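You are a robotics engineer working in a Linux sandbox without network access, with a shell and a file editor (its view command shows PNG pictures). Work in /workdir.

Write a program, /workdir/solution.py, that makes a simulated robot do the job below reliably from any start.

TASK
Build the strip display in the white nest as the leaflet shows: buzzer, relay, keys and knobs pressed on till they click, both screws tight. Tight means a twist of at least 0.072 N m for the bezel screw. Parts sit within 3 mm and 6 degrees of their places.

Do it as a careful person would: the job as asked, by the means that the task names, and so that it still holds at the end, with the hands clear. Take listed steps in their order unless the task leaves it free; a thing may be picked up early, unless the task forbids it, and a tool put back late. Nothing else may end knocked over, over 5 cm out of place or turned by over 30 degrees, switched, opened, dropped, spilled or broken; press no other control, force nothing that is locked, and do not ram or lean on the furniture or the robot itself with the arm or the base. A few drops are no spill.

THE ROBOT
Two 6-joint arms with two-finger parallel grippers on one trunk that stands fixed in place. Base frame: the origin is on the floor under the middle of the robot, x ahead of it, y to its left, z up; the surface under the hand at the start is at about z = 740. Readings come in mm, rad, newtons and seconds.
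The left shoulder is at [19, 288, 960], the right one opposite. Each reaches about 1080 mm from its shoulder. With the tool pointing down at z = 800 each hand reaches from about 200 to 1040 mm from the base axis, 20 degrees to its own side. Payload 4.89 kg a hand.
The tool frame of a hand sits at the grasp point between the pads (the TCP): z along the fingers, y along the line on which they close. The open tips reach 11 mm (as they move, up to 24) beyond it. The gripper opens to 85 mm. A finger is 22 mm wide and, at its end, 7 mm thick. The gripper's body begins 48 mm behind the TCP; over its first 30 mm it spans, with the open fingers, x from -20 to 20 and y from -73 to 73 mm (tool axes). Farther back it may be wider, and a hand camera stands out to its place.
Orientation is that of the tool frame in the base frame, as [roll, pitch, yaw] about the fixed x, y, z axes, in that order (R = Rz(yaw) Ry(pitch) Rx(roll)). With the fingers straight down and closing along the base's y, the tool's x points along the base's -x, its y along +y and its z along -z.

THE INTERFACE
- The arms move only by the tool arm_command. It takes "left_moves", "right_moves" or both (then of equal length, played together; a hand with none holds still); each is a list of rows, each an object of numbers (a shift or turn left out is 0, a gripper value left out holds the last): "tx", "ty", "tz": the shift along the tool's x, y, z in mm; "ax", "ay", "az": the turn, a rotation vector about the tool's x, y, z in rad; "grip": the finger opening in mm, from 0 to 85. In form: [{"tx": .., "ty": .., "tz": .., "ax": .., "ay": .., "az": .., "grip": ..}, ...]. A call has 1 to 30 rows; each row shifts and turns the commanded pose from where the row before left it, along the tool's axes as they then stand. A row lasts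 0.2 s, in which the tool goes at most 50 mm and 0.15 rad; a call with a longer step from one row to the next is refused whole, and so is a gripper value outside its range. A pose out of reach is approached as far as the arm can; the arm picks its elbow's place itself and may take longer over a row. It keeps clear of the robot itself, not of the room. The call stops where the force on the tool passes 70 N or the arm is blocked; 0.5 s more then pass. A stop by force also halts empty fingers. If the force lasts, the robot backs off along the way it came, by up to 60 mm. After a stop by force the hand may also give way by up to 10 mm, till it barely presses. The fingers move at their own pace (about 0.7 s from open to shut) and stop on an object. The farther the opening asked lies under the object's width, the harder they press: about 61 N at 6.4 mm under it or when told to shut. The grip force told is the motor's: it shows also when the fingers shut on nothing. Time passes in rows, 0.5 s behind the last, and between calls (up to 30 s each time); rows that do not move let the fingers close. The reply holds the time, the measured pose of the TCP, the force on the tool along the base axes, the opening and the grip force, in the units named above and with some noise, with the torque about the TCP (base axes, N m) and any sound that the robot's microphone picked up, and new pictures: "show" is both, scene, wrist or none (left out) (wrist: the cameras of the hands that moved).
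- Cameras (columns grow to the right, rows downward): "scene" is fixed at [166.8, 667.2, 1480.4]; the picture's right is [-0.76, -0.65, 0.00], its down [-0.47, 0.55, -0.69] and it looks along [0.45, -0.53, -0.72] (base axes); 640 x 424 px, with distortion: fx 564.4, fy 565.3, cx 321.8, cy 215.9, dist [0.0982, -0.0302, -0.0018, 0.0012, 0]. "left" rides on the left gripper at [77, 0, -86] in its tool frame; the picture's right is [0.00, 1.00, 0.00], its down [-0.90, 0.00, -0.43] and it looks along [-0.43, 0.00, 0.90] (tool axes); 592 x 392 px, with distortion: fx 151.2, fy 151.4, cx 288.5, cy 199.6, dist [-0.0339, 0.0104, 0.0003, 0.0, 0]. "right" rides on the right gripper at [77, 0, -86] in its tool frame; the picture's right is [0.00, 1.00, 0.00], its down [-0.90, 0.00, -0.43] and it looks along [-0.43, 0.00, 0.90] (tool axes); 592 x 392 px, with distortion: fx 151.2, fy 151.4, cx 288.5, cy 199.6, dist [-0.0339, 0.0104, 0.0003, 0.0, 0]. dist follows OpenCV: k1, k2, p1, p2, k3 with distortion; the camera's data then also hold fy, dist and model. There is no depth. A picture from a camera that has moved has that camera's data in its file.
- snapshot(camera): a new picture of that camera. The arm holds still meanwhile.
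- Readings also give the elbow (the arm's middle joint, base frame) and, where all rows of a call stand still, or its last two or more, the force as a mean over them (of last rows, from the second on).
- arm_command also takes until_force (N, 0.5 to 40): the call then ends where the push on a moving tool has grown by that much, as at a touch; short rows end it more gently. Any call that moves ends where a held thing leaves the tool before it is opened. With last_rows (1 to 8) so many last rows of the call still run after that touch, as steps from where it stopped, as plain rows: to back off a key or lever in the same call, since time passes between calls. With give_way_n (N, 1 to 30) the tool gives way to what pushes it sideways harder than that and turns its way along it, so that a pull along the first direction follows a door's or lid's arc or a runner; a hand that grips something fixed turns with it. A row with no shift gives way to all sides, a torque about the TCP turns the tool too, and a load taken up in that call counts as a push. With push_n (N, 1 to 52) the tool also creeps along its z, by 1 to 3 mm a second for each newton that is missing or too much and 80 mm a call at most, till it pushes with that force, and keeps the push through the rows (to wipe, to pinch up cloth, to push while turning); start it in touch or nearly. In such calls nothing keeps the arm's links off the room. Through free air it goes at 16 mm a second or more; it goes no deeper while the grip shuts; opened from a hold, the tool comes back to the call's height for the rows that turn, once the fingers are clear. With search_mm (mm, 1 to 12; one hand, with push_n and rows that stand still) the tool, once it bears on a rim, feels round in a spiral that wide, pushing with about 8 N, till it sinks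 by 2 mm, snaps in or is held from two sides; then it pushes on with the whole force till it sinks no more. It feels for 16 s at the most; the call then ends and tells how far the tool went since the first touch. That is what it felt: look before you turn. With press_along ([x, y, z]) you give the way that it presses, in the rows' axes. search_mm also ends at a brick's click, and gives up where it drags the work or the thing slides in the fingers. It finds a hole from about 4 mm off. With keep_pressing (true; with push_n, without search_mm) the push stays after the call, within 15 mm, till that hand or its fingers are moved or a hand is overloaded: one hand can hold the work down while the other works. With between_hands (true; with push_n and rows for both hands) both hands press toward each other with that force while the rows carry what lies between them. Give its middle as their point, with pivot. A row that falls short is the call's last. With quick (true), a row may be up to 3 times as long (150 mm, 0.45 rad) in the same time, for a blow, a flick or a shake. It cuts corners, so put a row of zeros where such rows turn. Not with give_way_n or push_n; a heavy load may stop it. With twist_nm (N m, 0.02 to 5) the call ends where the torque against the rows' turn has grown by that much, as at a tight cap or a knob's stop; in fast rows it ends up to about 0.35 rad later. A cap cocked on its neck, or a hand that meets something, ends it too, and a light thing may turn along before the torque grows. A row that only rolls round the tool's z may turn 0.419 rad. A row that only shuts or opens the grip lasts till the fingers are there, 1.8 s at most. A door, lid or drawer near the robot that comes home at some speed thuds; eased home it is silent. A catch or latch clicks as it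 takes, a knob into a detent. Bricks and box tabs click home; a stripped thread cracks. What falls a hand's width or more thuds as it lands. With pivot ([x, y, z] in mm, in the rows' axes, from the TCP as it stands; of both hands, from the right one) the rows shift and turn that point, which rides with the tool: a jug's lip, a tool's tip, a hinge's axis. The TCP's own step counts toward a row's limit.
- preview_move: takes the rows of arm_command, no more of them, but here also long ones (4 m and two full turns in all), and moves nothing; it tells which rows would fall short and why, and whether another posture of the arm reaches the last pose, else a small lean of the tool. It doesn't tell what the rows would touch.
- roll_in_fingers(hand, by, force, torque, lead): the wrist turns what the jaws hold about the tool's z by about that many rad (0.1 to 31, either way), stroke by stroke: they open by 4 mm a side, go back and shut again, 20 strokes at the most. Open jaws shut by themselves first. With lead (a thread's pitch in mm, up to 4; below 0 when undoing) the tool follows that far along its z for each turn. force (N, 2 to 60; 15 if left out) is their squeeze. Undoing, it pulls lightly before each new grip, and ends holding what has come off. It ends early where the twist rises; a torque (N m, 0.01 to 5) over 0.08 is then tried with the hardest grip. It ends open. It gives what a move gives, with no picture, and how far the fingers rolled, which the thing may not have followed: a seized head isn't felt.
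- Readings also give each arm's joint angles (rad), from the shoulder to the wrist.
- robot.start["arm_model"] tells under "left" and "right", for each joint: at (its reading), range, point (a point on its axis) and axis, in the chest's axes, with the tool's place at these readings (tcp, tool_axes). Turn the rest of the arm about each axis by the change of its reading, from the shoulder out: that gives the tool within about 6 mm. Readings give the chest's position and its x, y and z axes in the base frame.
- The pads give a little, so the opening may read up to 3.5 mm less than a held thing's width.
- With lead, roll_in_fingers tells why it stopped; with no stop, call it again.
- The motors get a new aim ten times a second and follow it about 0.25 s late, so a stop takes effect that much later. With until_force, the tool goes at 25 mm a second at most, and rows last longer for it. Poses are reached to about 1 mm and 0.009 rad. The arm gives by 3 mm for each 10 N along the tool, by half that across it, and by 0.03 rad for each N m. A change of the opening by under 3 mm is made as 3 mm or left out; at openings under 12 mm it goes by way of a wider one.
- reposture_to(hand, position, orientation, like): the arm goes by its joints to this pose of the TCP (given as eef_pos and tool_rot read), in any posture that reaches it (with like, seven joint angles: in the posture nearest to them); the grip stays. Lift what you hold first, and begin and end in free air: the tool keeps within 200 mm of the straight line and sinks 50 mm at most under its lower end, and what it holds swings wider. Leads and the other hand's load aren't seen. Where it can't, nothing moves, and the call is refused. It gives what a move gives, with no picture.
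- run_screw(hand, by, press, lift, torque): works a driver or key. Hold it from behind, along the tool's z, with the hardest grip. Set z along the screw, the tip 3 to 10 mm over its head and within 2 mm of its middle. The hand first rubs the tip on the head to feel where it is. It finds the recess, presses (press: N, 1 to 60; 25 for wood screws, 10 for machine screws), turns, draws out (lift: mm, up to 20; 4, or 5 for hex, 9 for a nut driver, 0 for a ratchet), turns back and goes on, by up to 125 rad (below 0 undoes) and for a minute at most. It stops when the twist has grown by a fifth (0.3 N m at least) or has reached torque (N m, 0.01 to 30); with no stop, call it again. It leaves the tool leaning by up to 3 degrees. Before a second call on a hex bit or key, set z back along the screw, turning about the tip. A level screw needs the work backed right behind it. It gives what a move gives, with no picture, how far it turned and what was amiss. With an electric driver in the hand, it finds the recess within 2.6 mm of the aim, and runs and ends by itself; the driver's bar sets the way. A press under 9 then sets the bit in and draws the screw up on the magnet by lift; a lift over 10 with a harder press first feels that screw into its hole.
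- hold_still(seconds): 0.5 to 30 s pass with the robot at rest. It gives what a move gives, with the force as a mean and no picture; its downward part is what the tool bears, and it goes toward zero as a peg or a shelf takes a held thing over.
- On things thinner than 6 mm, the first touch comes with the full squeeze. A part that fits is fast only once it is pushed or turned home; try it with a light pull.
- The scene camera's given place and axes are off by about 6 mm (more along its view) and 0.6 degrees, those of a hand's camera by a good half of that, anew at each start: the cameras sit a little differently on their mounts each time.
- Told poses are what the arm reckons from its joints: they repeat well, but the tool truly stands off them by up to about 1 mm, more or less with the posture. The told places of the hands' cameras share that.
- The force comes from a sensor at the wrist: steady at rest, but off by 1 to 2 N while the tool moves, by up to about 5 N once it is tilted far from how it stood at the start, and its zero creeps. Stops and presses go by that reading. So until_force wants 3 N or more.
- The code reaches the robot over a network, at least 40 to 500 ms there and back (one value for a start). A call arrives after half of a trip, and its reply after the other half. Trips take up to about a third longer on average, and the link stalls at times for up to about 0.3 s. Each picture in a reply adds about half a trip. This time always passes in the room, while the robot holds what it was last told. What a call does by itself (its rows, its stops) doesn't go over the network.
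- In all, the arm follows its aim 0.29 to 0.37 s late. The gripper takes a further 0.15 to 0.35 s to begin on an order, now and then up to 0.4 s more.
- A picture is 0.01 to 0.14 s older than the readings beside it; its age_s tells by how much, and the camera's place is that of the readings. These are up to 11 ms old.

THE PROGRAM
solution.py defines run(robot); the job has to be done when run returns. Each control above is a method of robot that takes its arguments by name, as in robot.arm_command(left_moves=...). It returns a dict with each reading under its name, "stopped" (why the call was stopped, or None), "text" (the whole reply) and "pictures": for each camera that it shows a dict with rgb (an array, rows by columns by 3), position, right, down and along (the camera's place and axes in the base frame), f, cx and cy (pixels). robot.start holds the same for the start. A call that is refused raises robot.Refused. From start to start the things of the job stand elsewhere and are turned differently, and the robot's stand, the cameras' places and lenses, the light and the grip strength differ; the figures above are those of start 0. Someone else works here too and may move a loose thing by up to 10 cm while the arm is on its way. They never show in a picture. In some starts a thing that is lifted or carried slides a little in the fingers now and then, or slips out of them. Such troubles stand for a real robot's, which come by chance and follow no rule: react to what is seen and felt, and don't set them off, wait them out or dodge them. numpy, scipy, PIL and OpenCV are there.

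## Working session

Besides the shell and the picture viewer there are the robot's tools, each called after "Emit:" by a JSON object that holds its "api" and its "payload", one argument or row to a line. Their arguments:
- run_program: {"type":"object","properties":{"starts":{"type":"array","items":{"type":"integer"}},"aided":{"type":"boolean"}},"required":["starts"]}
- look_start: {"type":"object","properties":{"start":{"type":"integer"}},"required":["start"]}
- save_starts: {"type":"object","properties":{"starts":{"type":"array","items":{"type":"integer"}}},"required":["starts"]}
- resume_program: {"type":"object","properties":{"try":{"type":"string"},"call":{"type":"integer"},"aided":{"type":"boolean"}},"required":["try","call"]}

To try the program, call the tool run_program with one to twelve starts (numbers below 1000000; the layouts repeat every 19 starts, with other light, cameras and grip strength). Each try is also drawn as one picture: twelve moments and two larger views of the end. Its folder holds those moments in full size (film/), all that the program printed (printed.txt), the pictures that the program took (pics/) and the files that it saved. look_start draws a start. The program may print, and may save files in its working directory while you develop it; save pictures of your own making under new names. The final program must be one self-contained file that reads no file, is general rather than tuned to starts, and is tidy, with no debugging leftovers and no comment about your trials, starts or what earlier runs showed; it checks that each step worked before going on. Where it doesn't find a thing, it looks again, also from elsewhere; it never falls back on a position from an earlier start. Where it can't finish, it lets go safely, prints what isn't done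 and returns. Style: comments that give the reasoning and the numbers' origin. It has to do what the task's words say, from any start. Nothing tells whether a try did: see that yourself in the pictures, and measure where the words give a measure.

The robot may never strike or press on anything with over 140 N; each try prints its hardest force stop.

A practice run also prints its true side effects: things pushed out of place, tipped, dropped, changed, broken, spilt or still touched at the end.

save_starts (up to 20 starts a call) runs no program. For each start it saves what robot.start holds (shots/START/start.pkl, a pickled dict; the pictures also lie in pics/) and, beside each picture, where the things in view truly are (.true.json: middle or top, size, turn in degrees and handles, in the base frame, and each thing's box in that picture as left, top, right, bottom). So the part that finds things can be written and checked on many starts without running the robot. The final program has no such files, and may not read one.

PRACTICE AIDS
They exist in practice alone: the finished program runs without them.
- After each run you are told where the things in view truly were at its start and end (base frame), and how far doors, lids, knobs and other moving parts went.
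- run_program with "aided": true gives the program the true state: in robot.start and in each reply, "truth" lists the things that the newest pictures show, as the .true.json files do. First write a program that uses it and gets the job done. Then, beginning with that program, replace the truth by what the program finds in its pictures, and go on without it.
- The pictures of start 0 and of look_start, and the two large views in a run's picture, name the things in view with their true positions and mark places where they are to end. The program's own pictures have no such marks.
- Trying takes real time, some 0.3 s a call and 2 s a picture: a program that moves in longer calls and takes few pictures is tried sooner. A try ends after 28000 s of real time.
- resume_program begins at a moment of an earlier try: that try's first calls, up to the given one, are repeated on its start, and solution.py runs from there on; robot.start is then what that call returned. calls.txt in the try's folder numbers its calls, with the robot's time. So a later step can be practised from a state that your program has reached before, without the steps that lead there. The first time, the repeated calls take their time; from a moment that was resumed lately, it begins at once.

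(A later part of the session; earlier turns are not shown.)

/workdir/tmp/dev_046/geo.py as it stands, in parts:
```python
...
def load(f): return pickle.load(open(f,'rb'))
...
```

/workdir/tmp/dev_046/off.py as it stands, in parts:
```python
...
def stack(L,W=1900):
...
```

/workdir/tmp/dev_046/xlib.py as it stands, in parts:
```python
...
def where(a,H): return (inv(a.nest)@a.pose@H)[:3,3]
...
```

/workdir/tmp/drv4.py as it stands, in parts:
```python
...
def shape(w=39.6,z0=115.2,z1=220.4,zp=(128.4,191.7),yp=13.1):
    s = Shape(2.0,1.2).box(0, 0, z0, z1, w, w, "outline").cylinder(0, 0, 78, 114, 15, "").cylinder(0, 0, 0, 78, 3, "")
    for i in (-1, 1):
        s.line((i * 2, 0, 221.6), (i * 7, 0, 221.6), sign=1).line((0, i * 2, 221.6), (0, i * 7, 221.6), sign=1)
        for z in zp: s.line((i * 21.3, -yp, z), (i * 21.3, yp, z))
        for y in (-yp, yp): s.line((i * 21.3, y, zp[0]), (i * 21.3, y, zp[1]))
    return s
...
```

View /workdir/runs/047_start128/film.png

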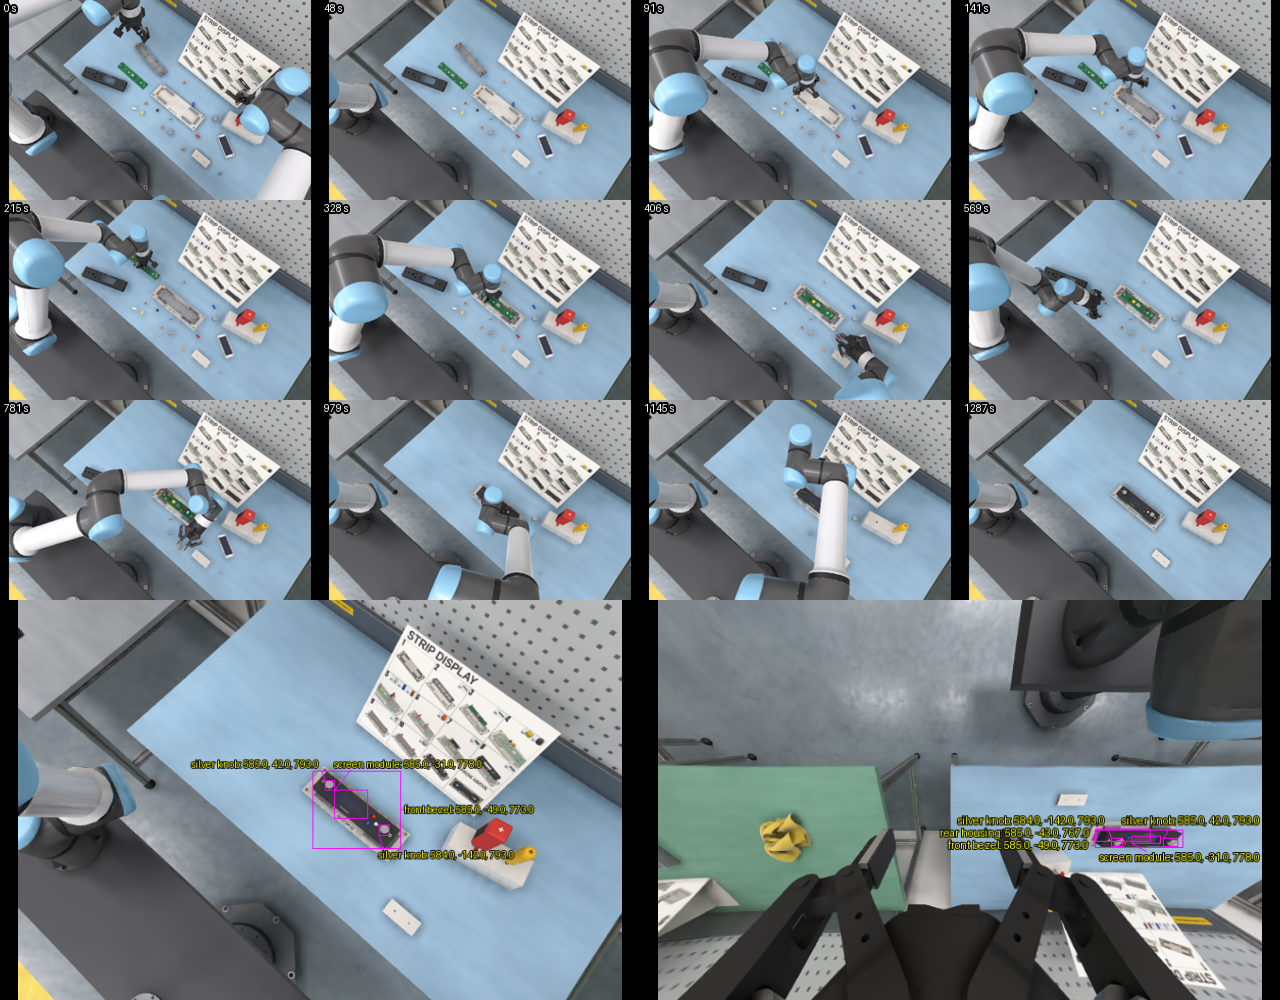

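```bash
cd /workdir && cat runs/047_start128/pics/538_right.json; cat tmp/ends.py | head -50
```

```text
{"position": [568.4, 6.4, 910.9], "right": [0.3864, 0.9223, 0.004], "down": [0.8322, -0.3505, 0.4298], "along": [0.3977, -0.1627, -0.903], "f": 151.2, "cx": 288.5, "cy": 199.6, "fy": 151.4, "dist": [-0.0339, 0.0104, 0.0003, 0.0, 0], "model": "radial", "age_s": 0.047}"ends.py RUN -> the last two hand pictures of the work in each try, as plan views"
exec(open('/workdir/dev/off2.py').read())
ims=[]
for d in sorted(glob.glob('/workdir/runs/%s_start*'%sys.argv[1]),key=lambda d:int(d.split('start')[1])):
    run=os.path.basename(d); St.cache.clear(); s=St(run,10**6); nest=s.built[0]; ks=sorted(s.views)[-2:]
    P=apply(nest.pose,grid((0,0),(150,45),0.35,48)).transpose(1,0,2)[::-1]
    dist=np.array([size(P[...,:2]-s.views[k].eye[:2]) for k in ks]); im=np.array([sample(s.views[k].rgb,s.views[k].project(P),cv2.INTER_CUBIC) for k in ks])
    im=np.where((dist[0]<dist[1])[...,None],im[0],im[1]); im=np.ascontiguousarray(np.clip(im,0,255).astype(np.uint8)[...,::-1]); cv2.putText(im,run[9:],(4,22),0,.8,(0,255,255),2); ims.append(im)
if len(ims)%2: ims.append(0*ims[0])
cv2.imwrite('/workdir/tmp/o.png',np.vstack([np.hstack(ims[i:i+2]) for i in range(0,len(ims),2)]))
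```

```bash
cd /workdir && cat > tmp/ends2.py <<'EOF'
"ends2.py RUN start:x,y ... -> plan views of the work from the last two hand pictures (FINAL runs)"
import sys,glob,json,numpy as np,cv2
run=sys.argv[1]; ims=[]
for a in sys.argv[2:]:
    st,xy=a.split(':'); x,y=map(float,xy.split(','))
    d='/workdir/runs/%s_start%s/pics/'%(run,st)
    fs=[f for f in sorted(glob.glob(d+'*.json'),key=lambda f:int(f.split('/')[-1].split('_')[0])) if 'scene' not in f][-2:]
    v,u=np.mgrid[45:-45:-0.35,150:-150:-0.35]
    P=np.stack([x+v,y+u,np.full_like(u,788.)],-1); out=[];dist=[]
    for f in fs:
        c=json.load(open(f)); im=cv2.imread(f[:-4]+'png'); Q=P-np.array(c['position'])
        z=Q@c['along']; a_=Q@c['right']/z; b=Q@c['down']/z; r=a_*a_+b*b; k=1+c['dist'][0]*r+c['dist'][1]*r*r
        out.append(cv2.remap(im,(c['cx']+c['f']*a_*k).astype('f4'),(c['cy']+c['fy']*b*k).astype('f4'),cv2.INTER_CUBIC)); dist.append(np.hypot(Q[...,0],Q[...,1]))
    im=np.ascontiguousarray(np.where((dist[0]<dist[1])[...,None],out[0],out[1])); cv2.putText(im,st,(4,22),0,.8,(0,255,255),2); ims.append(im)
if len(ims)%2: ims.append(0*ims[0])
cv2.imwrite('/workdir/tmp/o.png',np.vstack([np.hstack(ims[i:i+2]) for i in range(0,len(ims),2)]))
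EOF
rm -f tmp/o.png; python3 tmp/ends2.py 047 116:635,0 117:585,-100 118:635,-50 119:635,100 120:485,-100 121:535,-50 123:635,-100 124:585,0 125:635,50 126:585,-50 127:435,0 128:585,-50
```

```text
(no output)
```

View /workdir/tmp/o.png

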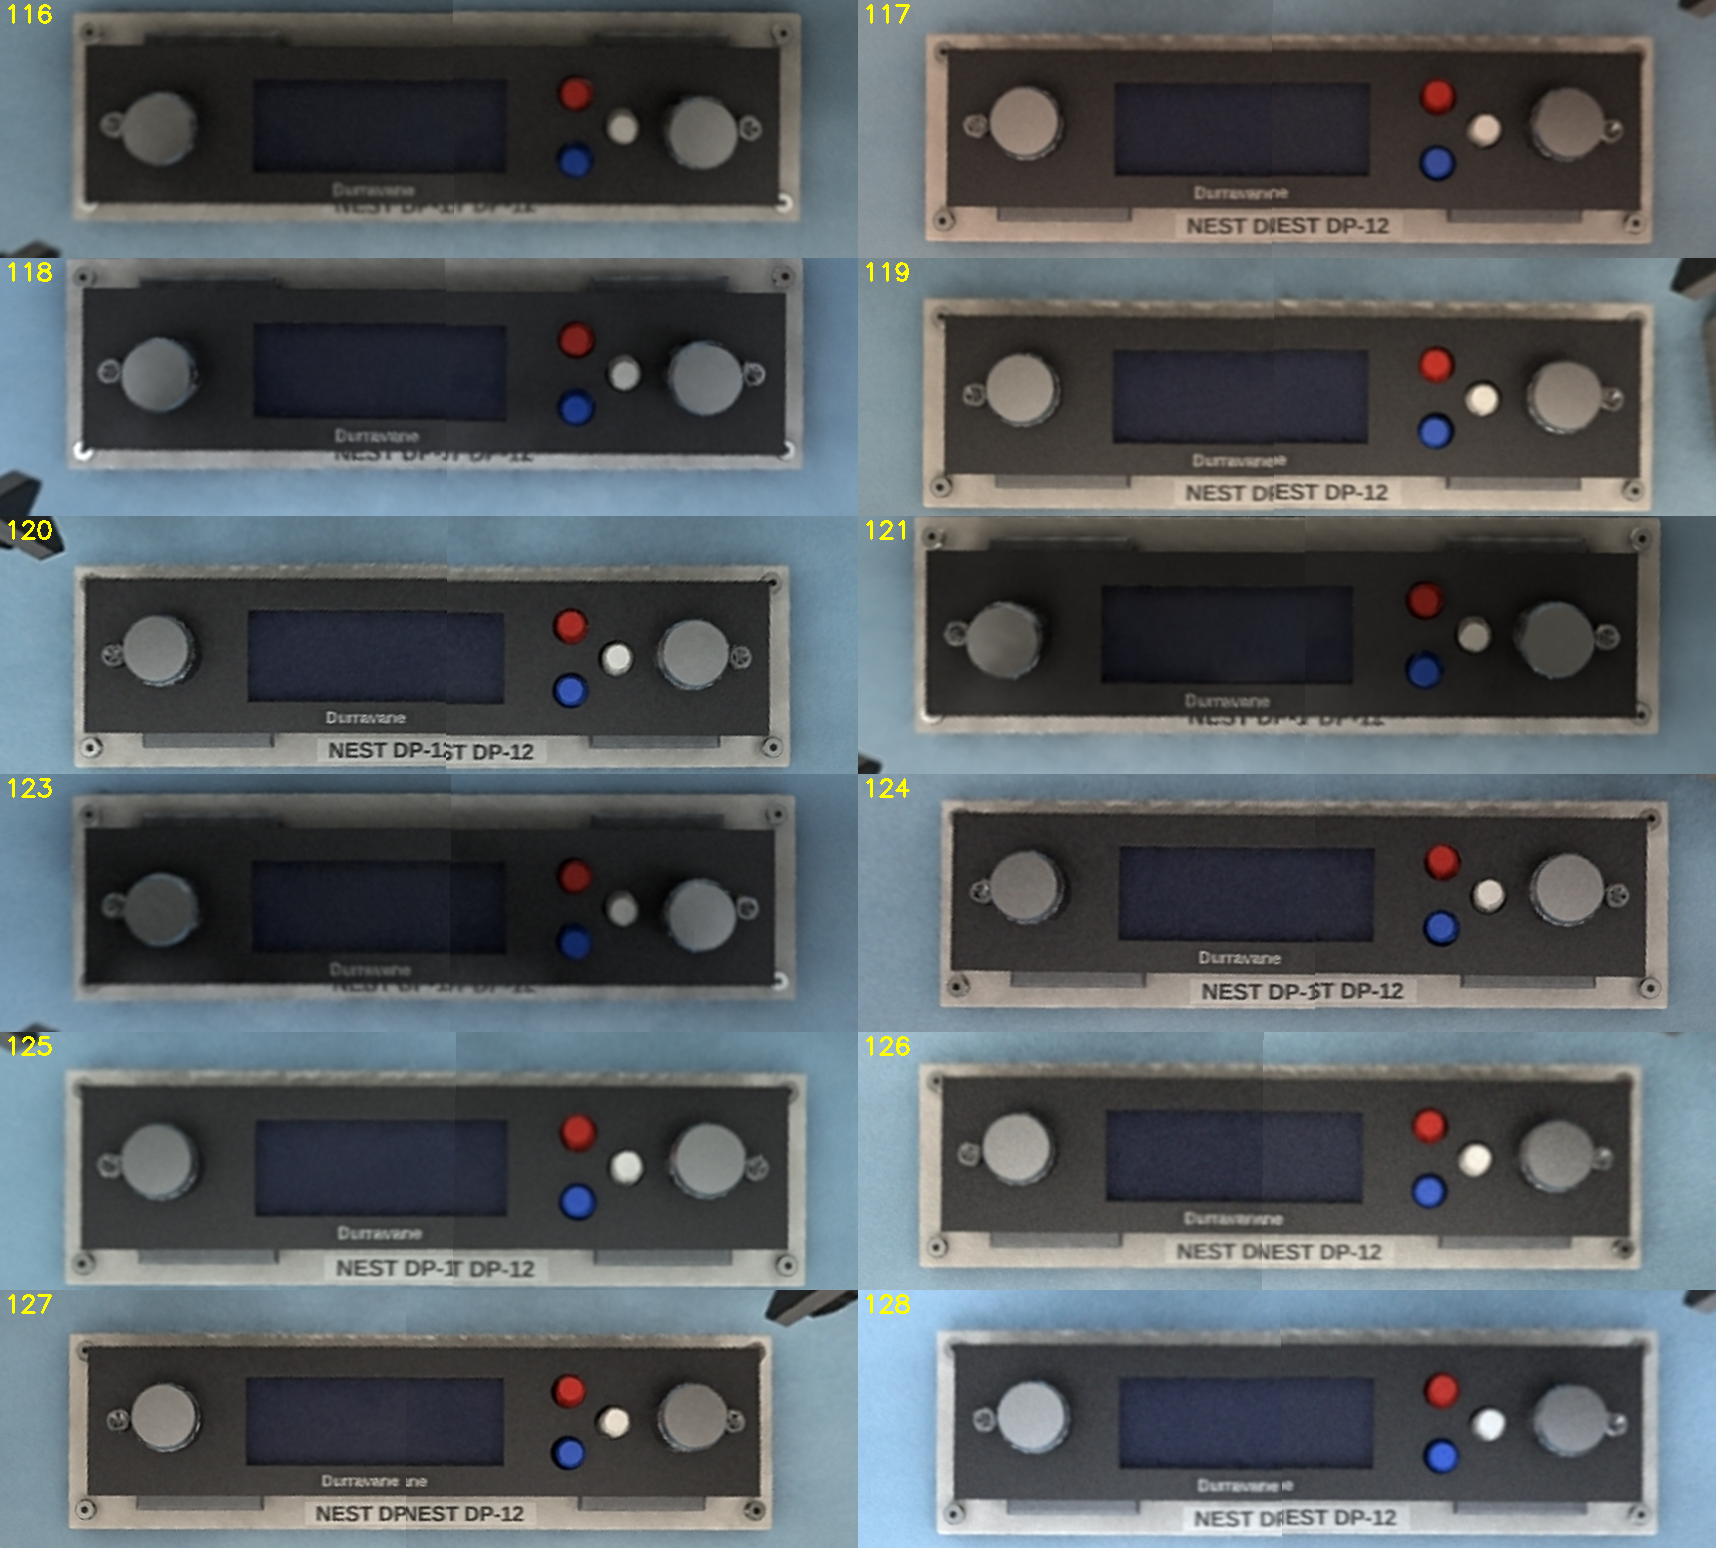

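```bash
cd /workdir && cat > tmp/mid.py <<'EOF'
"mid.py RUN start:x,y ... -> plan view of the open work from the last hand picture that shows much of the green board"
import sys,glob,json,numpy as np,cv2
run=sys.argv[1]; ims=[]
for a in sys.argv[2:]:
    st,xy=a.split(':'); x,y=map(float,xy.split(','))
    d='/workdir/runs/%s_start%s/pics/'%(run,st)
    fs=[f for f in sorted(glob.glob(d+'*.json'),key=lambda f:int(f.split('/')[-1].split('_')[0])) if 'scene' not in f]
    v,u=np.mgrid[45:-45:-0.35,150:-150:-0.35]
    P=np.stack([x+v,y+u,np.full_like(u,770.)],-1); best=None
    for f in fs:
        c=json.load(open(f)); p=np.array(c['position'])
        if np.hypot(p[0]-x,p[1]-y)>110 or p[2]>990: continue
        im=cv2.imread(f[:-4]+'png'); Q=P-p
        z=Q@c['along']; a_=Q@c['right']/z; b=Q@c['down']/z; r=a_*a_+b*b; k=1+c['dist'][0]*r+c['dist'][1]*r*r
        o=cv2.remap(im,(c['cx']+c['f']*a_*k).astype('f4'),(c['cy']+c['fy']*b*k).astype('f4'),cv2.INTER_CUBIC)
        g=o[80:180,250:520].astype(float); green=((g[...,1]>1.25*g[...,2])&(g[...,1]>1.1*g[...,0])).mean()
        if green>0.3: best=(o,f.split('/')[-1][:-5])
    im=np.ascontiguousarray(best[0]); cv2.putText(im,st+' '+best[1],(4,22),0,.8,(0,255,255),2); ims.append(im)
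if len(ims)%2: ims.append(0*ims[0])
cv2.imwrite('/workdir/tmp/o.png',np.vstack([np.hstack(ims[i:i+2]) for i in range(0,len(ims),2)]))
EOF
rm -f tmp/o.png; python3 tmp/mid.py 047 116:635,0 117:585,-100 118:635,-50 119:635,100 120:485,-100 121:535,-50 123:635,-100 124:585,0 125:635,50 126:585,-50 127:435,0 128:585,-50; md5sum solution.py
```

```text
ca668a181a0261979d807c9f6b1082db  solution.py
```

View /workdir/tmp/o.png

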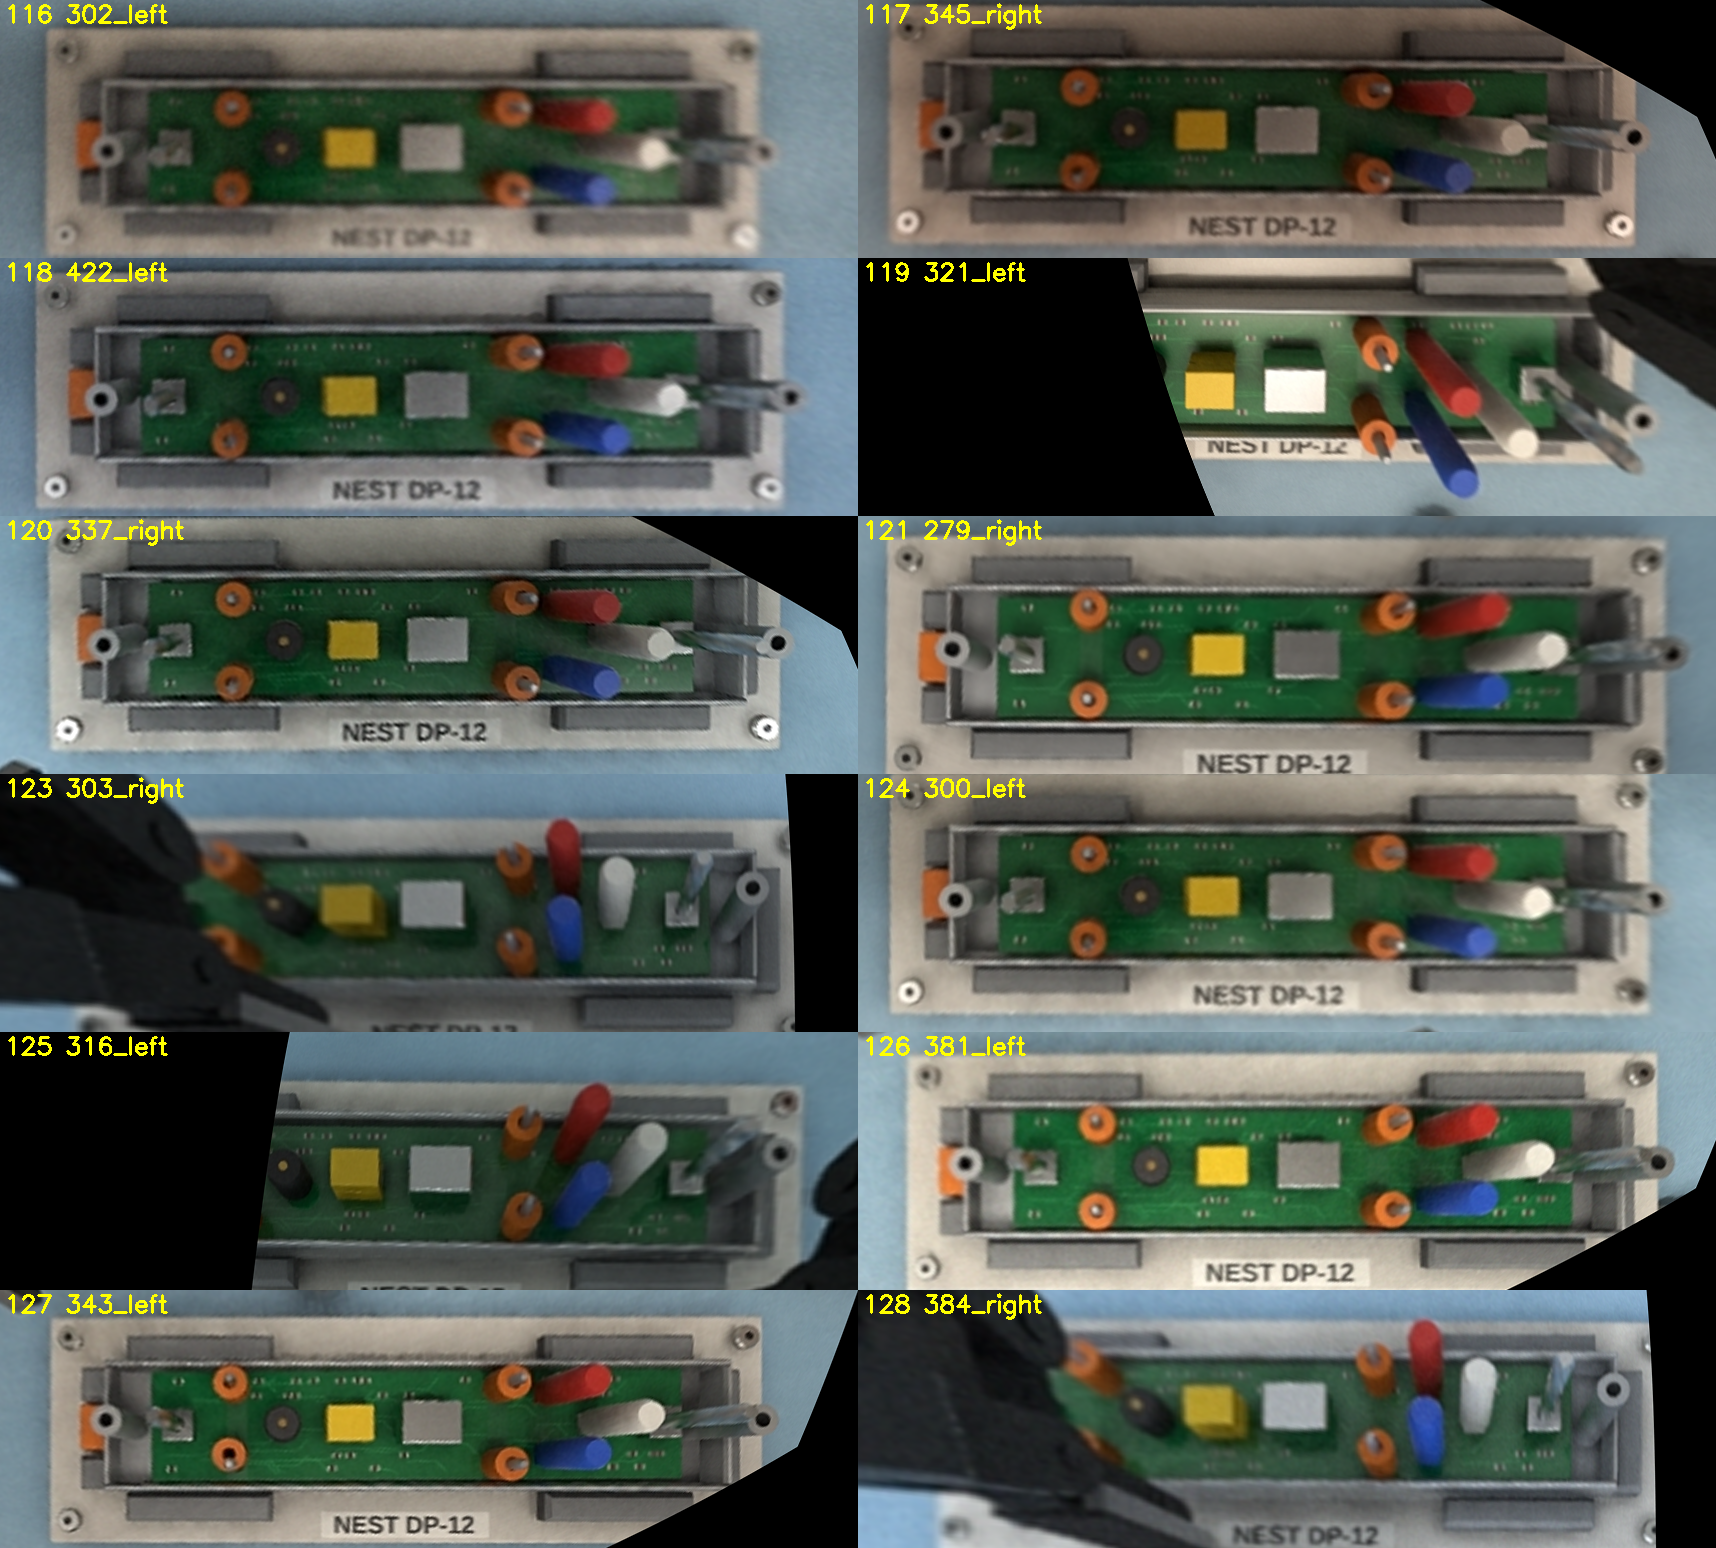

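Emit:
{"api": "look_start", "payload": {
  "start": 122
}}

```text
clock: 0.0
left_eef_pos: [550.6, 106.5, 987.2]
left_tool_rot: [3.142, 0.0, 3.141]
left_wrist_force: [0.0, 0.0, 0.0]
left_moment: [0.0, 0.0, 0.0]
left_finger_gap: 85.1
left_gripper_force: 0.0
left_joint angles: [0.337, 0.241, 0.0, 1.703, 1.946, 1.571, 0.337]
left_elbow: [154.0, 380.0, 1372.9]
right_eef_pos: [551.0, -484.4, 1073.9]
right_tool_rot: [-3.141, 0.001, 3.141]
right_wrist_force: [0.0, 0.0, 0.0]
right_moment: [0.0, 0.0, 0.0]
right_finger_gap: 85.1
right_gripper_force: 0.1
right_joint angles: [-0.405, -0.023, 0.0, 1.77, 1.749, 1.571, -0.405]
right_elbow: [53.9, -410.1, 1385.0]
chest position: [-0.1, -0.0, 960.0]
chest axes: [[1.0, 0.0004, 0.0], [-0.0004, 1.0, 0.0], [0.0, 0.0, 1.0]]
pictures: runs/048_start122/pics/000_scene.png, runs/048_start122/pics/000_right.png, runs/048_start122/pics/000_left.png
```

```bash
cd /workdir && sed -e 's/if green>0.3:/if green>0.3 and (o[:,150:300].sum(-1)==0).mean()<0.02:/' tmp/mid.py > tmp/mid2.py && rm -f tmp/o.png && python3 tmp/mid2.py 047 119:635,100 125:635,50
```

```text
(no output)
```

View /workdir/tmp/o.png

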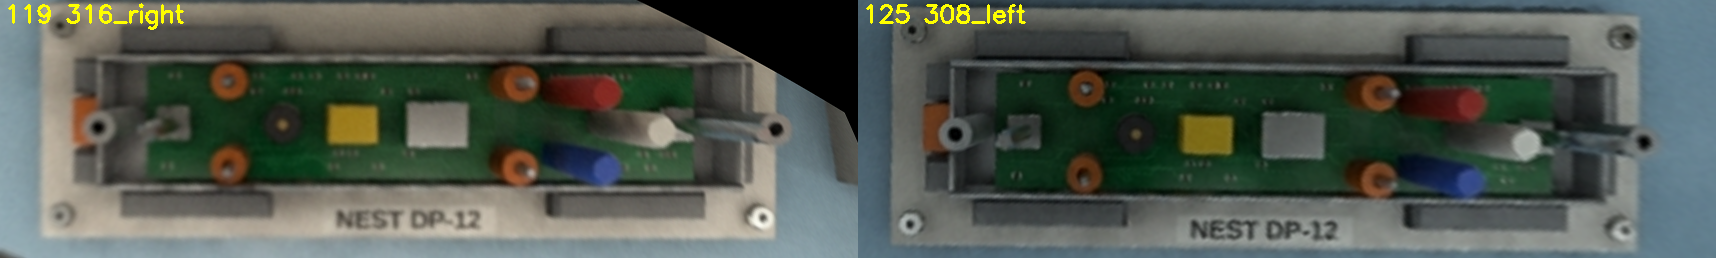

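Emit:
{"api": "run_program", "payload": {
  "starts": [122]
}}

```text
start 122: the program ran to its end; ended at 1148 s after 456 calls; force stops 0; side effects: none; picture: runs/049_start122/film.png
truly, at the start (base frame, mm): rear housing middle [594.0, 159.0, 755.0], turned -89.0 degrees; circuit board middle [483.0, 212.0, 757.0], turned -105.0 degrees; orange spacer middle [330.0, -33.0, 745.0], turned -83.0 degrees; orange spacer middle [299.0, 11.0, 745.0], turned -136.0 degrees; orange spacer middle [521.0, -301.0, 745.0], turned 1.0 degrees; orange spacer middle [375.0, -178.0, 745.0], turned -70.0 degrees; screen module middle [438.0, -501.0, 744.0], turned -21.0 degrees; front bezel middle [343.0, 258.0, 752.0], turned -112.0 degrees; round buzzer middle [548.0, -50.0, 745.0], turned -162.0 degrees; yellow relay middle [286.0, -55.0, 745.0], turned -35.0 degrees; red key cap middle [574.0, -236.0, 745.0], turned 138.0 degrees; blue key cap middle [306.0, 68.0, 745.0], turned -30.0 degrees; white key cap middle [592.0, -124.0, 745.0], turned 45.0 degrees; bezel screw middle [407.0, -366.0, 743.0], turned -136.0 degrees; bezel screw middle [399.0, -257.0, 743.0], turned 64.0 degrees; silver knob middle [330.0, -193.0, 747.0], turned 116.0 degrees
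truly, at the end (base frame, mm): rear housing middle [485.0, -94.0, 767.0], turned -90.0 degrees; circuit board middle [485.0, -101.0, 778.0], turned -90.0 degrees; orange spacer middle [470.0, -133.0, 768.0], turned 21.0 degrees; screen module middle [485.0, -82.0, 778.0], turned -90.0 degrees; front bezel middle [486.0, -100.0, 773.0], turned -90.0 degrees; red key cap middle [497.0, -151.0, 777.0], turned -116.0 degrees; white key cap middle [485.0, -168.0, 777.0], turned -32.0 degrees; bezel screw middle [485.0, -212.0, 779.0], turned 129.0 degrees; silver knob middle [485.0, -9.0, 793.0], turned 117.0 degrees; silver knob middle [485.0, -193.0, 793.0], turned -130.0 degrees; cross screwdriver middle [565.0, -493.0, 841.0], turned -94.0 degrees; electric cross screwdriver middle [571.0, -408.0, 899.0], turned -94.0 degrees
Again, since the white key isn't where it was.
Again, since the white key has left the fingers.
A screw is tight: it has borne 0.17 N m.
A screw is tight: it has borne 0.13 N m.
The strip display is built.
```

```bash
cd /workdir && python3 tmp/mid2.py 049 122:485,-100 && cp tmp/o.png tmp/a.png && python3 tmp/ends2.py 049 122:485,-100 && python3 -c "
import cv2,numpy as np
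a=cv2.imread('tmp/a.png');b=cv2.imread('tmp/o.png');w=a.shape[1]//2
cv2.imwrite('tmp/o2.png',np.hstack([a[:,:w],b[:,:w]]))"; md5sum solution.py runs/049_start122/solution.py runs/047_start116/solution.py; cat runs/047_start*/printed.txt runs/049_start122/printed.txt | sed 's/borne.*//' | sort | uniq -c; grep -n -i "start [0-9]\|trial\|earlier run\|TODO\|debug" solution.py | head; sed -n 1,40p solution.py
```

```text
ca668a181a0261979d807c9f6b1082db  solution.py
ca668a181a0261979d807c9f6b1082db  runs/049_start122/solution.py
ca668a181a0261979d807c9f6b1082db  runs/047_start116/solution.py
     26 A screw is tight: it has 
      1 Again, since the arm fell short of its aim.
      1 Again, since the board doesn't sit as it should.
      1 Again, since the board has left the fingers.
      1 Again, since the board isn't where it was.
      2 Again, since the fingers didn't shut on the screw.
      2 Again, since the housing has left the fingers.
      1 Again, since the housing isn't where it was.
      3 Again, since the screen has left the fingers.
      1 Again, since the screw couldn't be gripped where it was.
      1 Again, since the screw has left the fingers.
      3 Again, since the spacer has left the fingers.
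      1 Again, since the white key has left the fingers.
      1 Again, since the white key isn't where it was.
     13 The strip display is built.
"""Builds the strip display in the white nest, in the leaflet's order.

The hand cameras find every thing on the blue table, by its colour against the table's and then by laying
its edges on the pictures. Each move is checked against a model of the room. Each part is looked at twice
before it is gripped, and checked by depth, sound and picture once it is put on. Units: mm, rad, N."""

import math
from contextlib import suppress
from dataclasses import dataclass
from functools import cache, cached_property, partial
from itertools import islice, product

import cv2
import numpy as np
from scipy import ndimage, optimize
from scipy.spatial.transform import Rotation

PI = math.pi


class Trouble(Exception):
    """A step didn't work as planned; it may be tried again."""


class NoWay(Trouble):
    """An arm can't get to a pose; nothing has moved."""


class Missing(Trouble):
    """The table holds no part of the kind sought."""


class Stuck(Exception):
    """A step can't be done."""


# ----------------------------------------------------------------------------------------------
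# Rigid motions (4 x 4)
# ----------------------------------------------------------------------------------------------
```

View /workdir/tmp/o2.png

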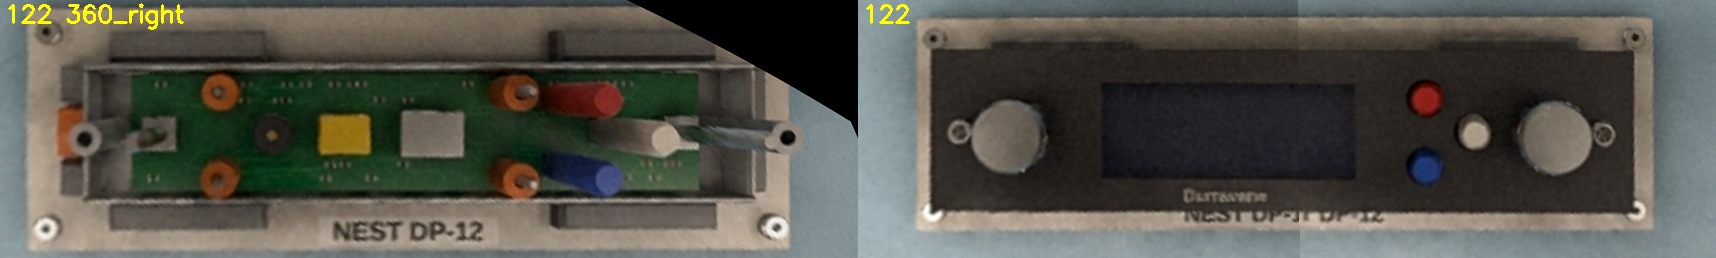

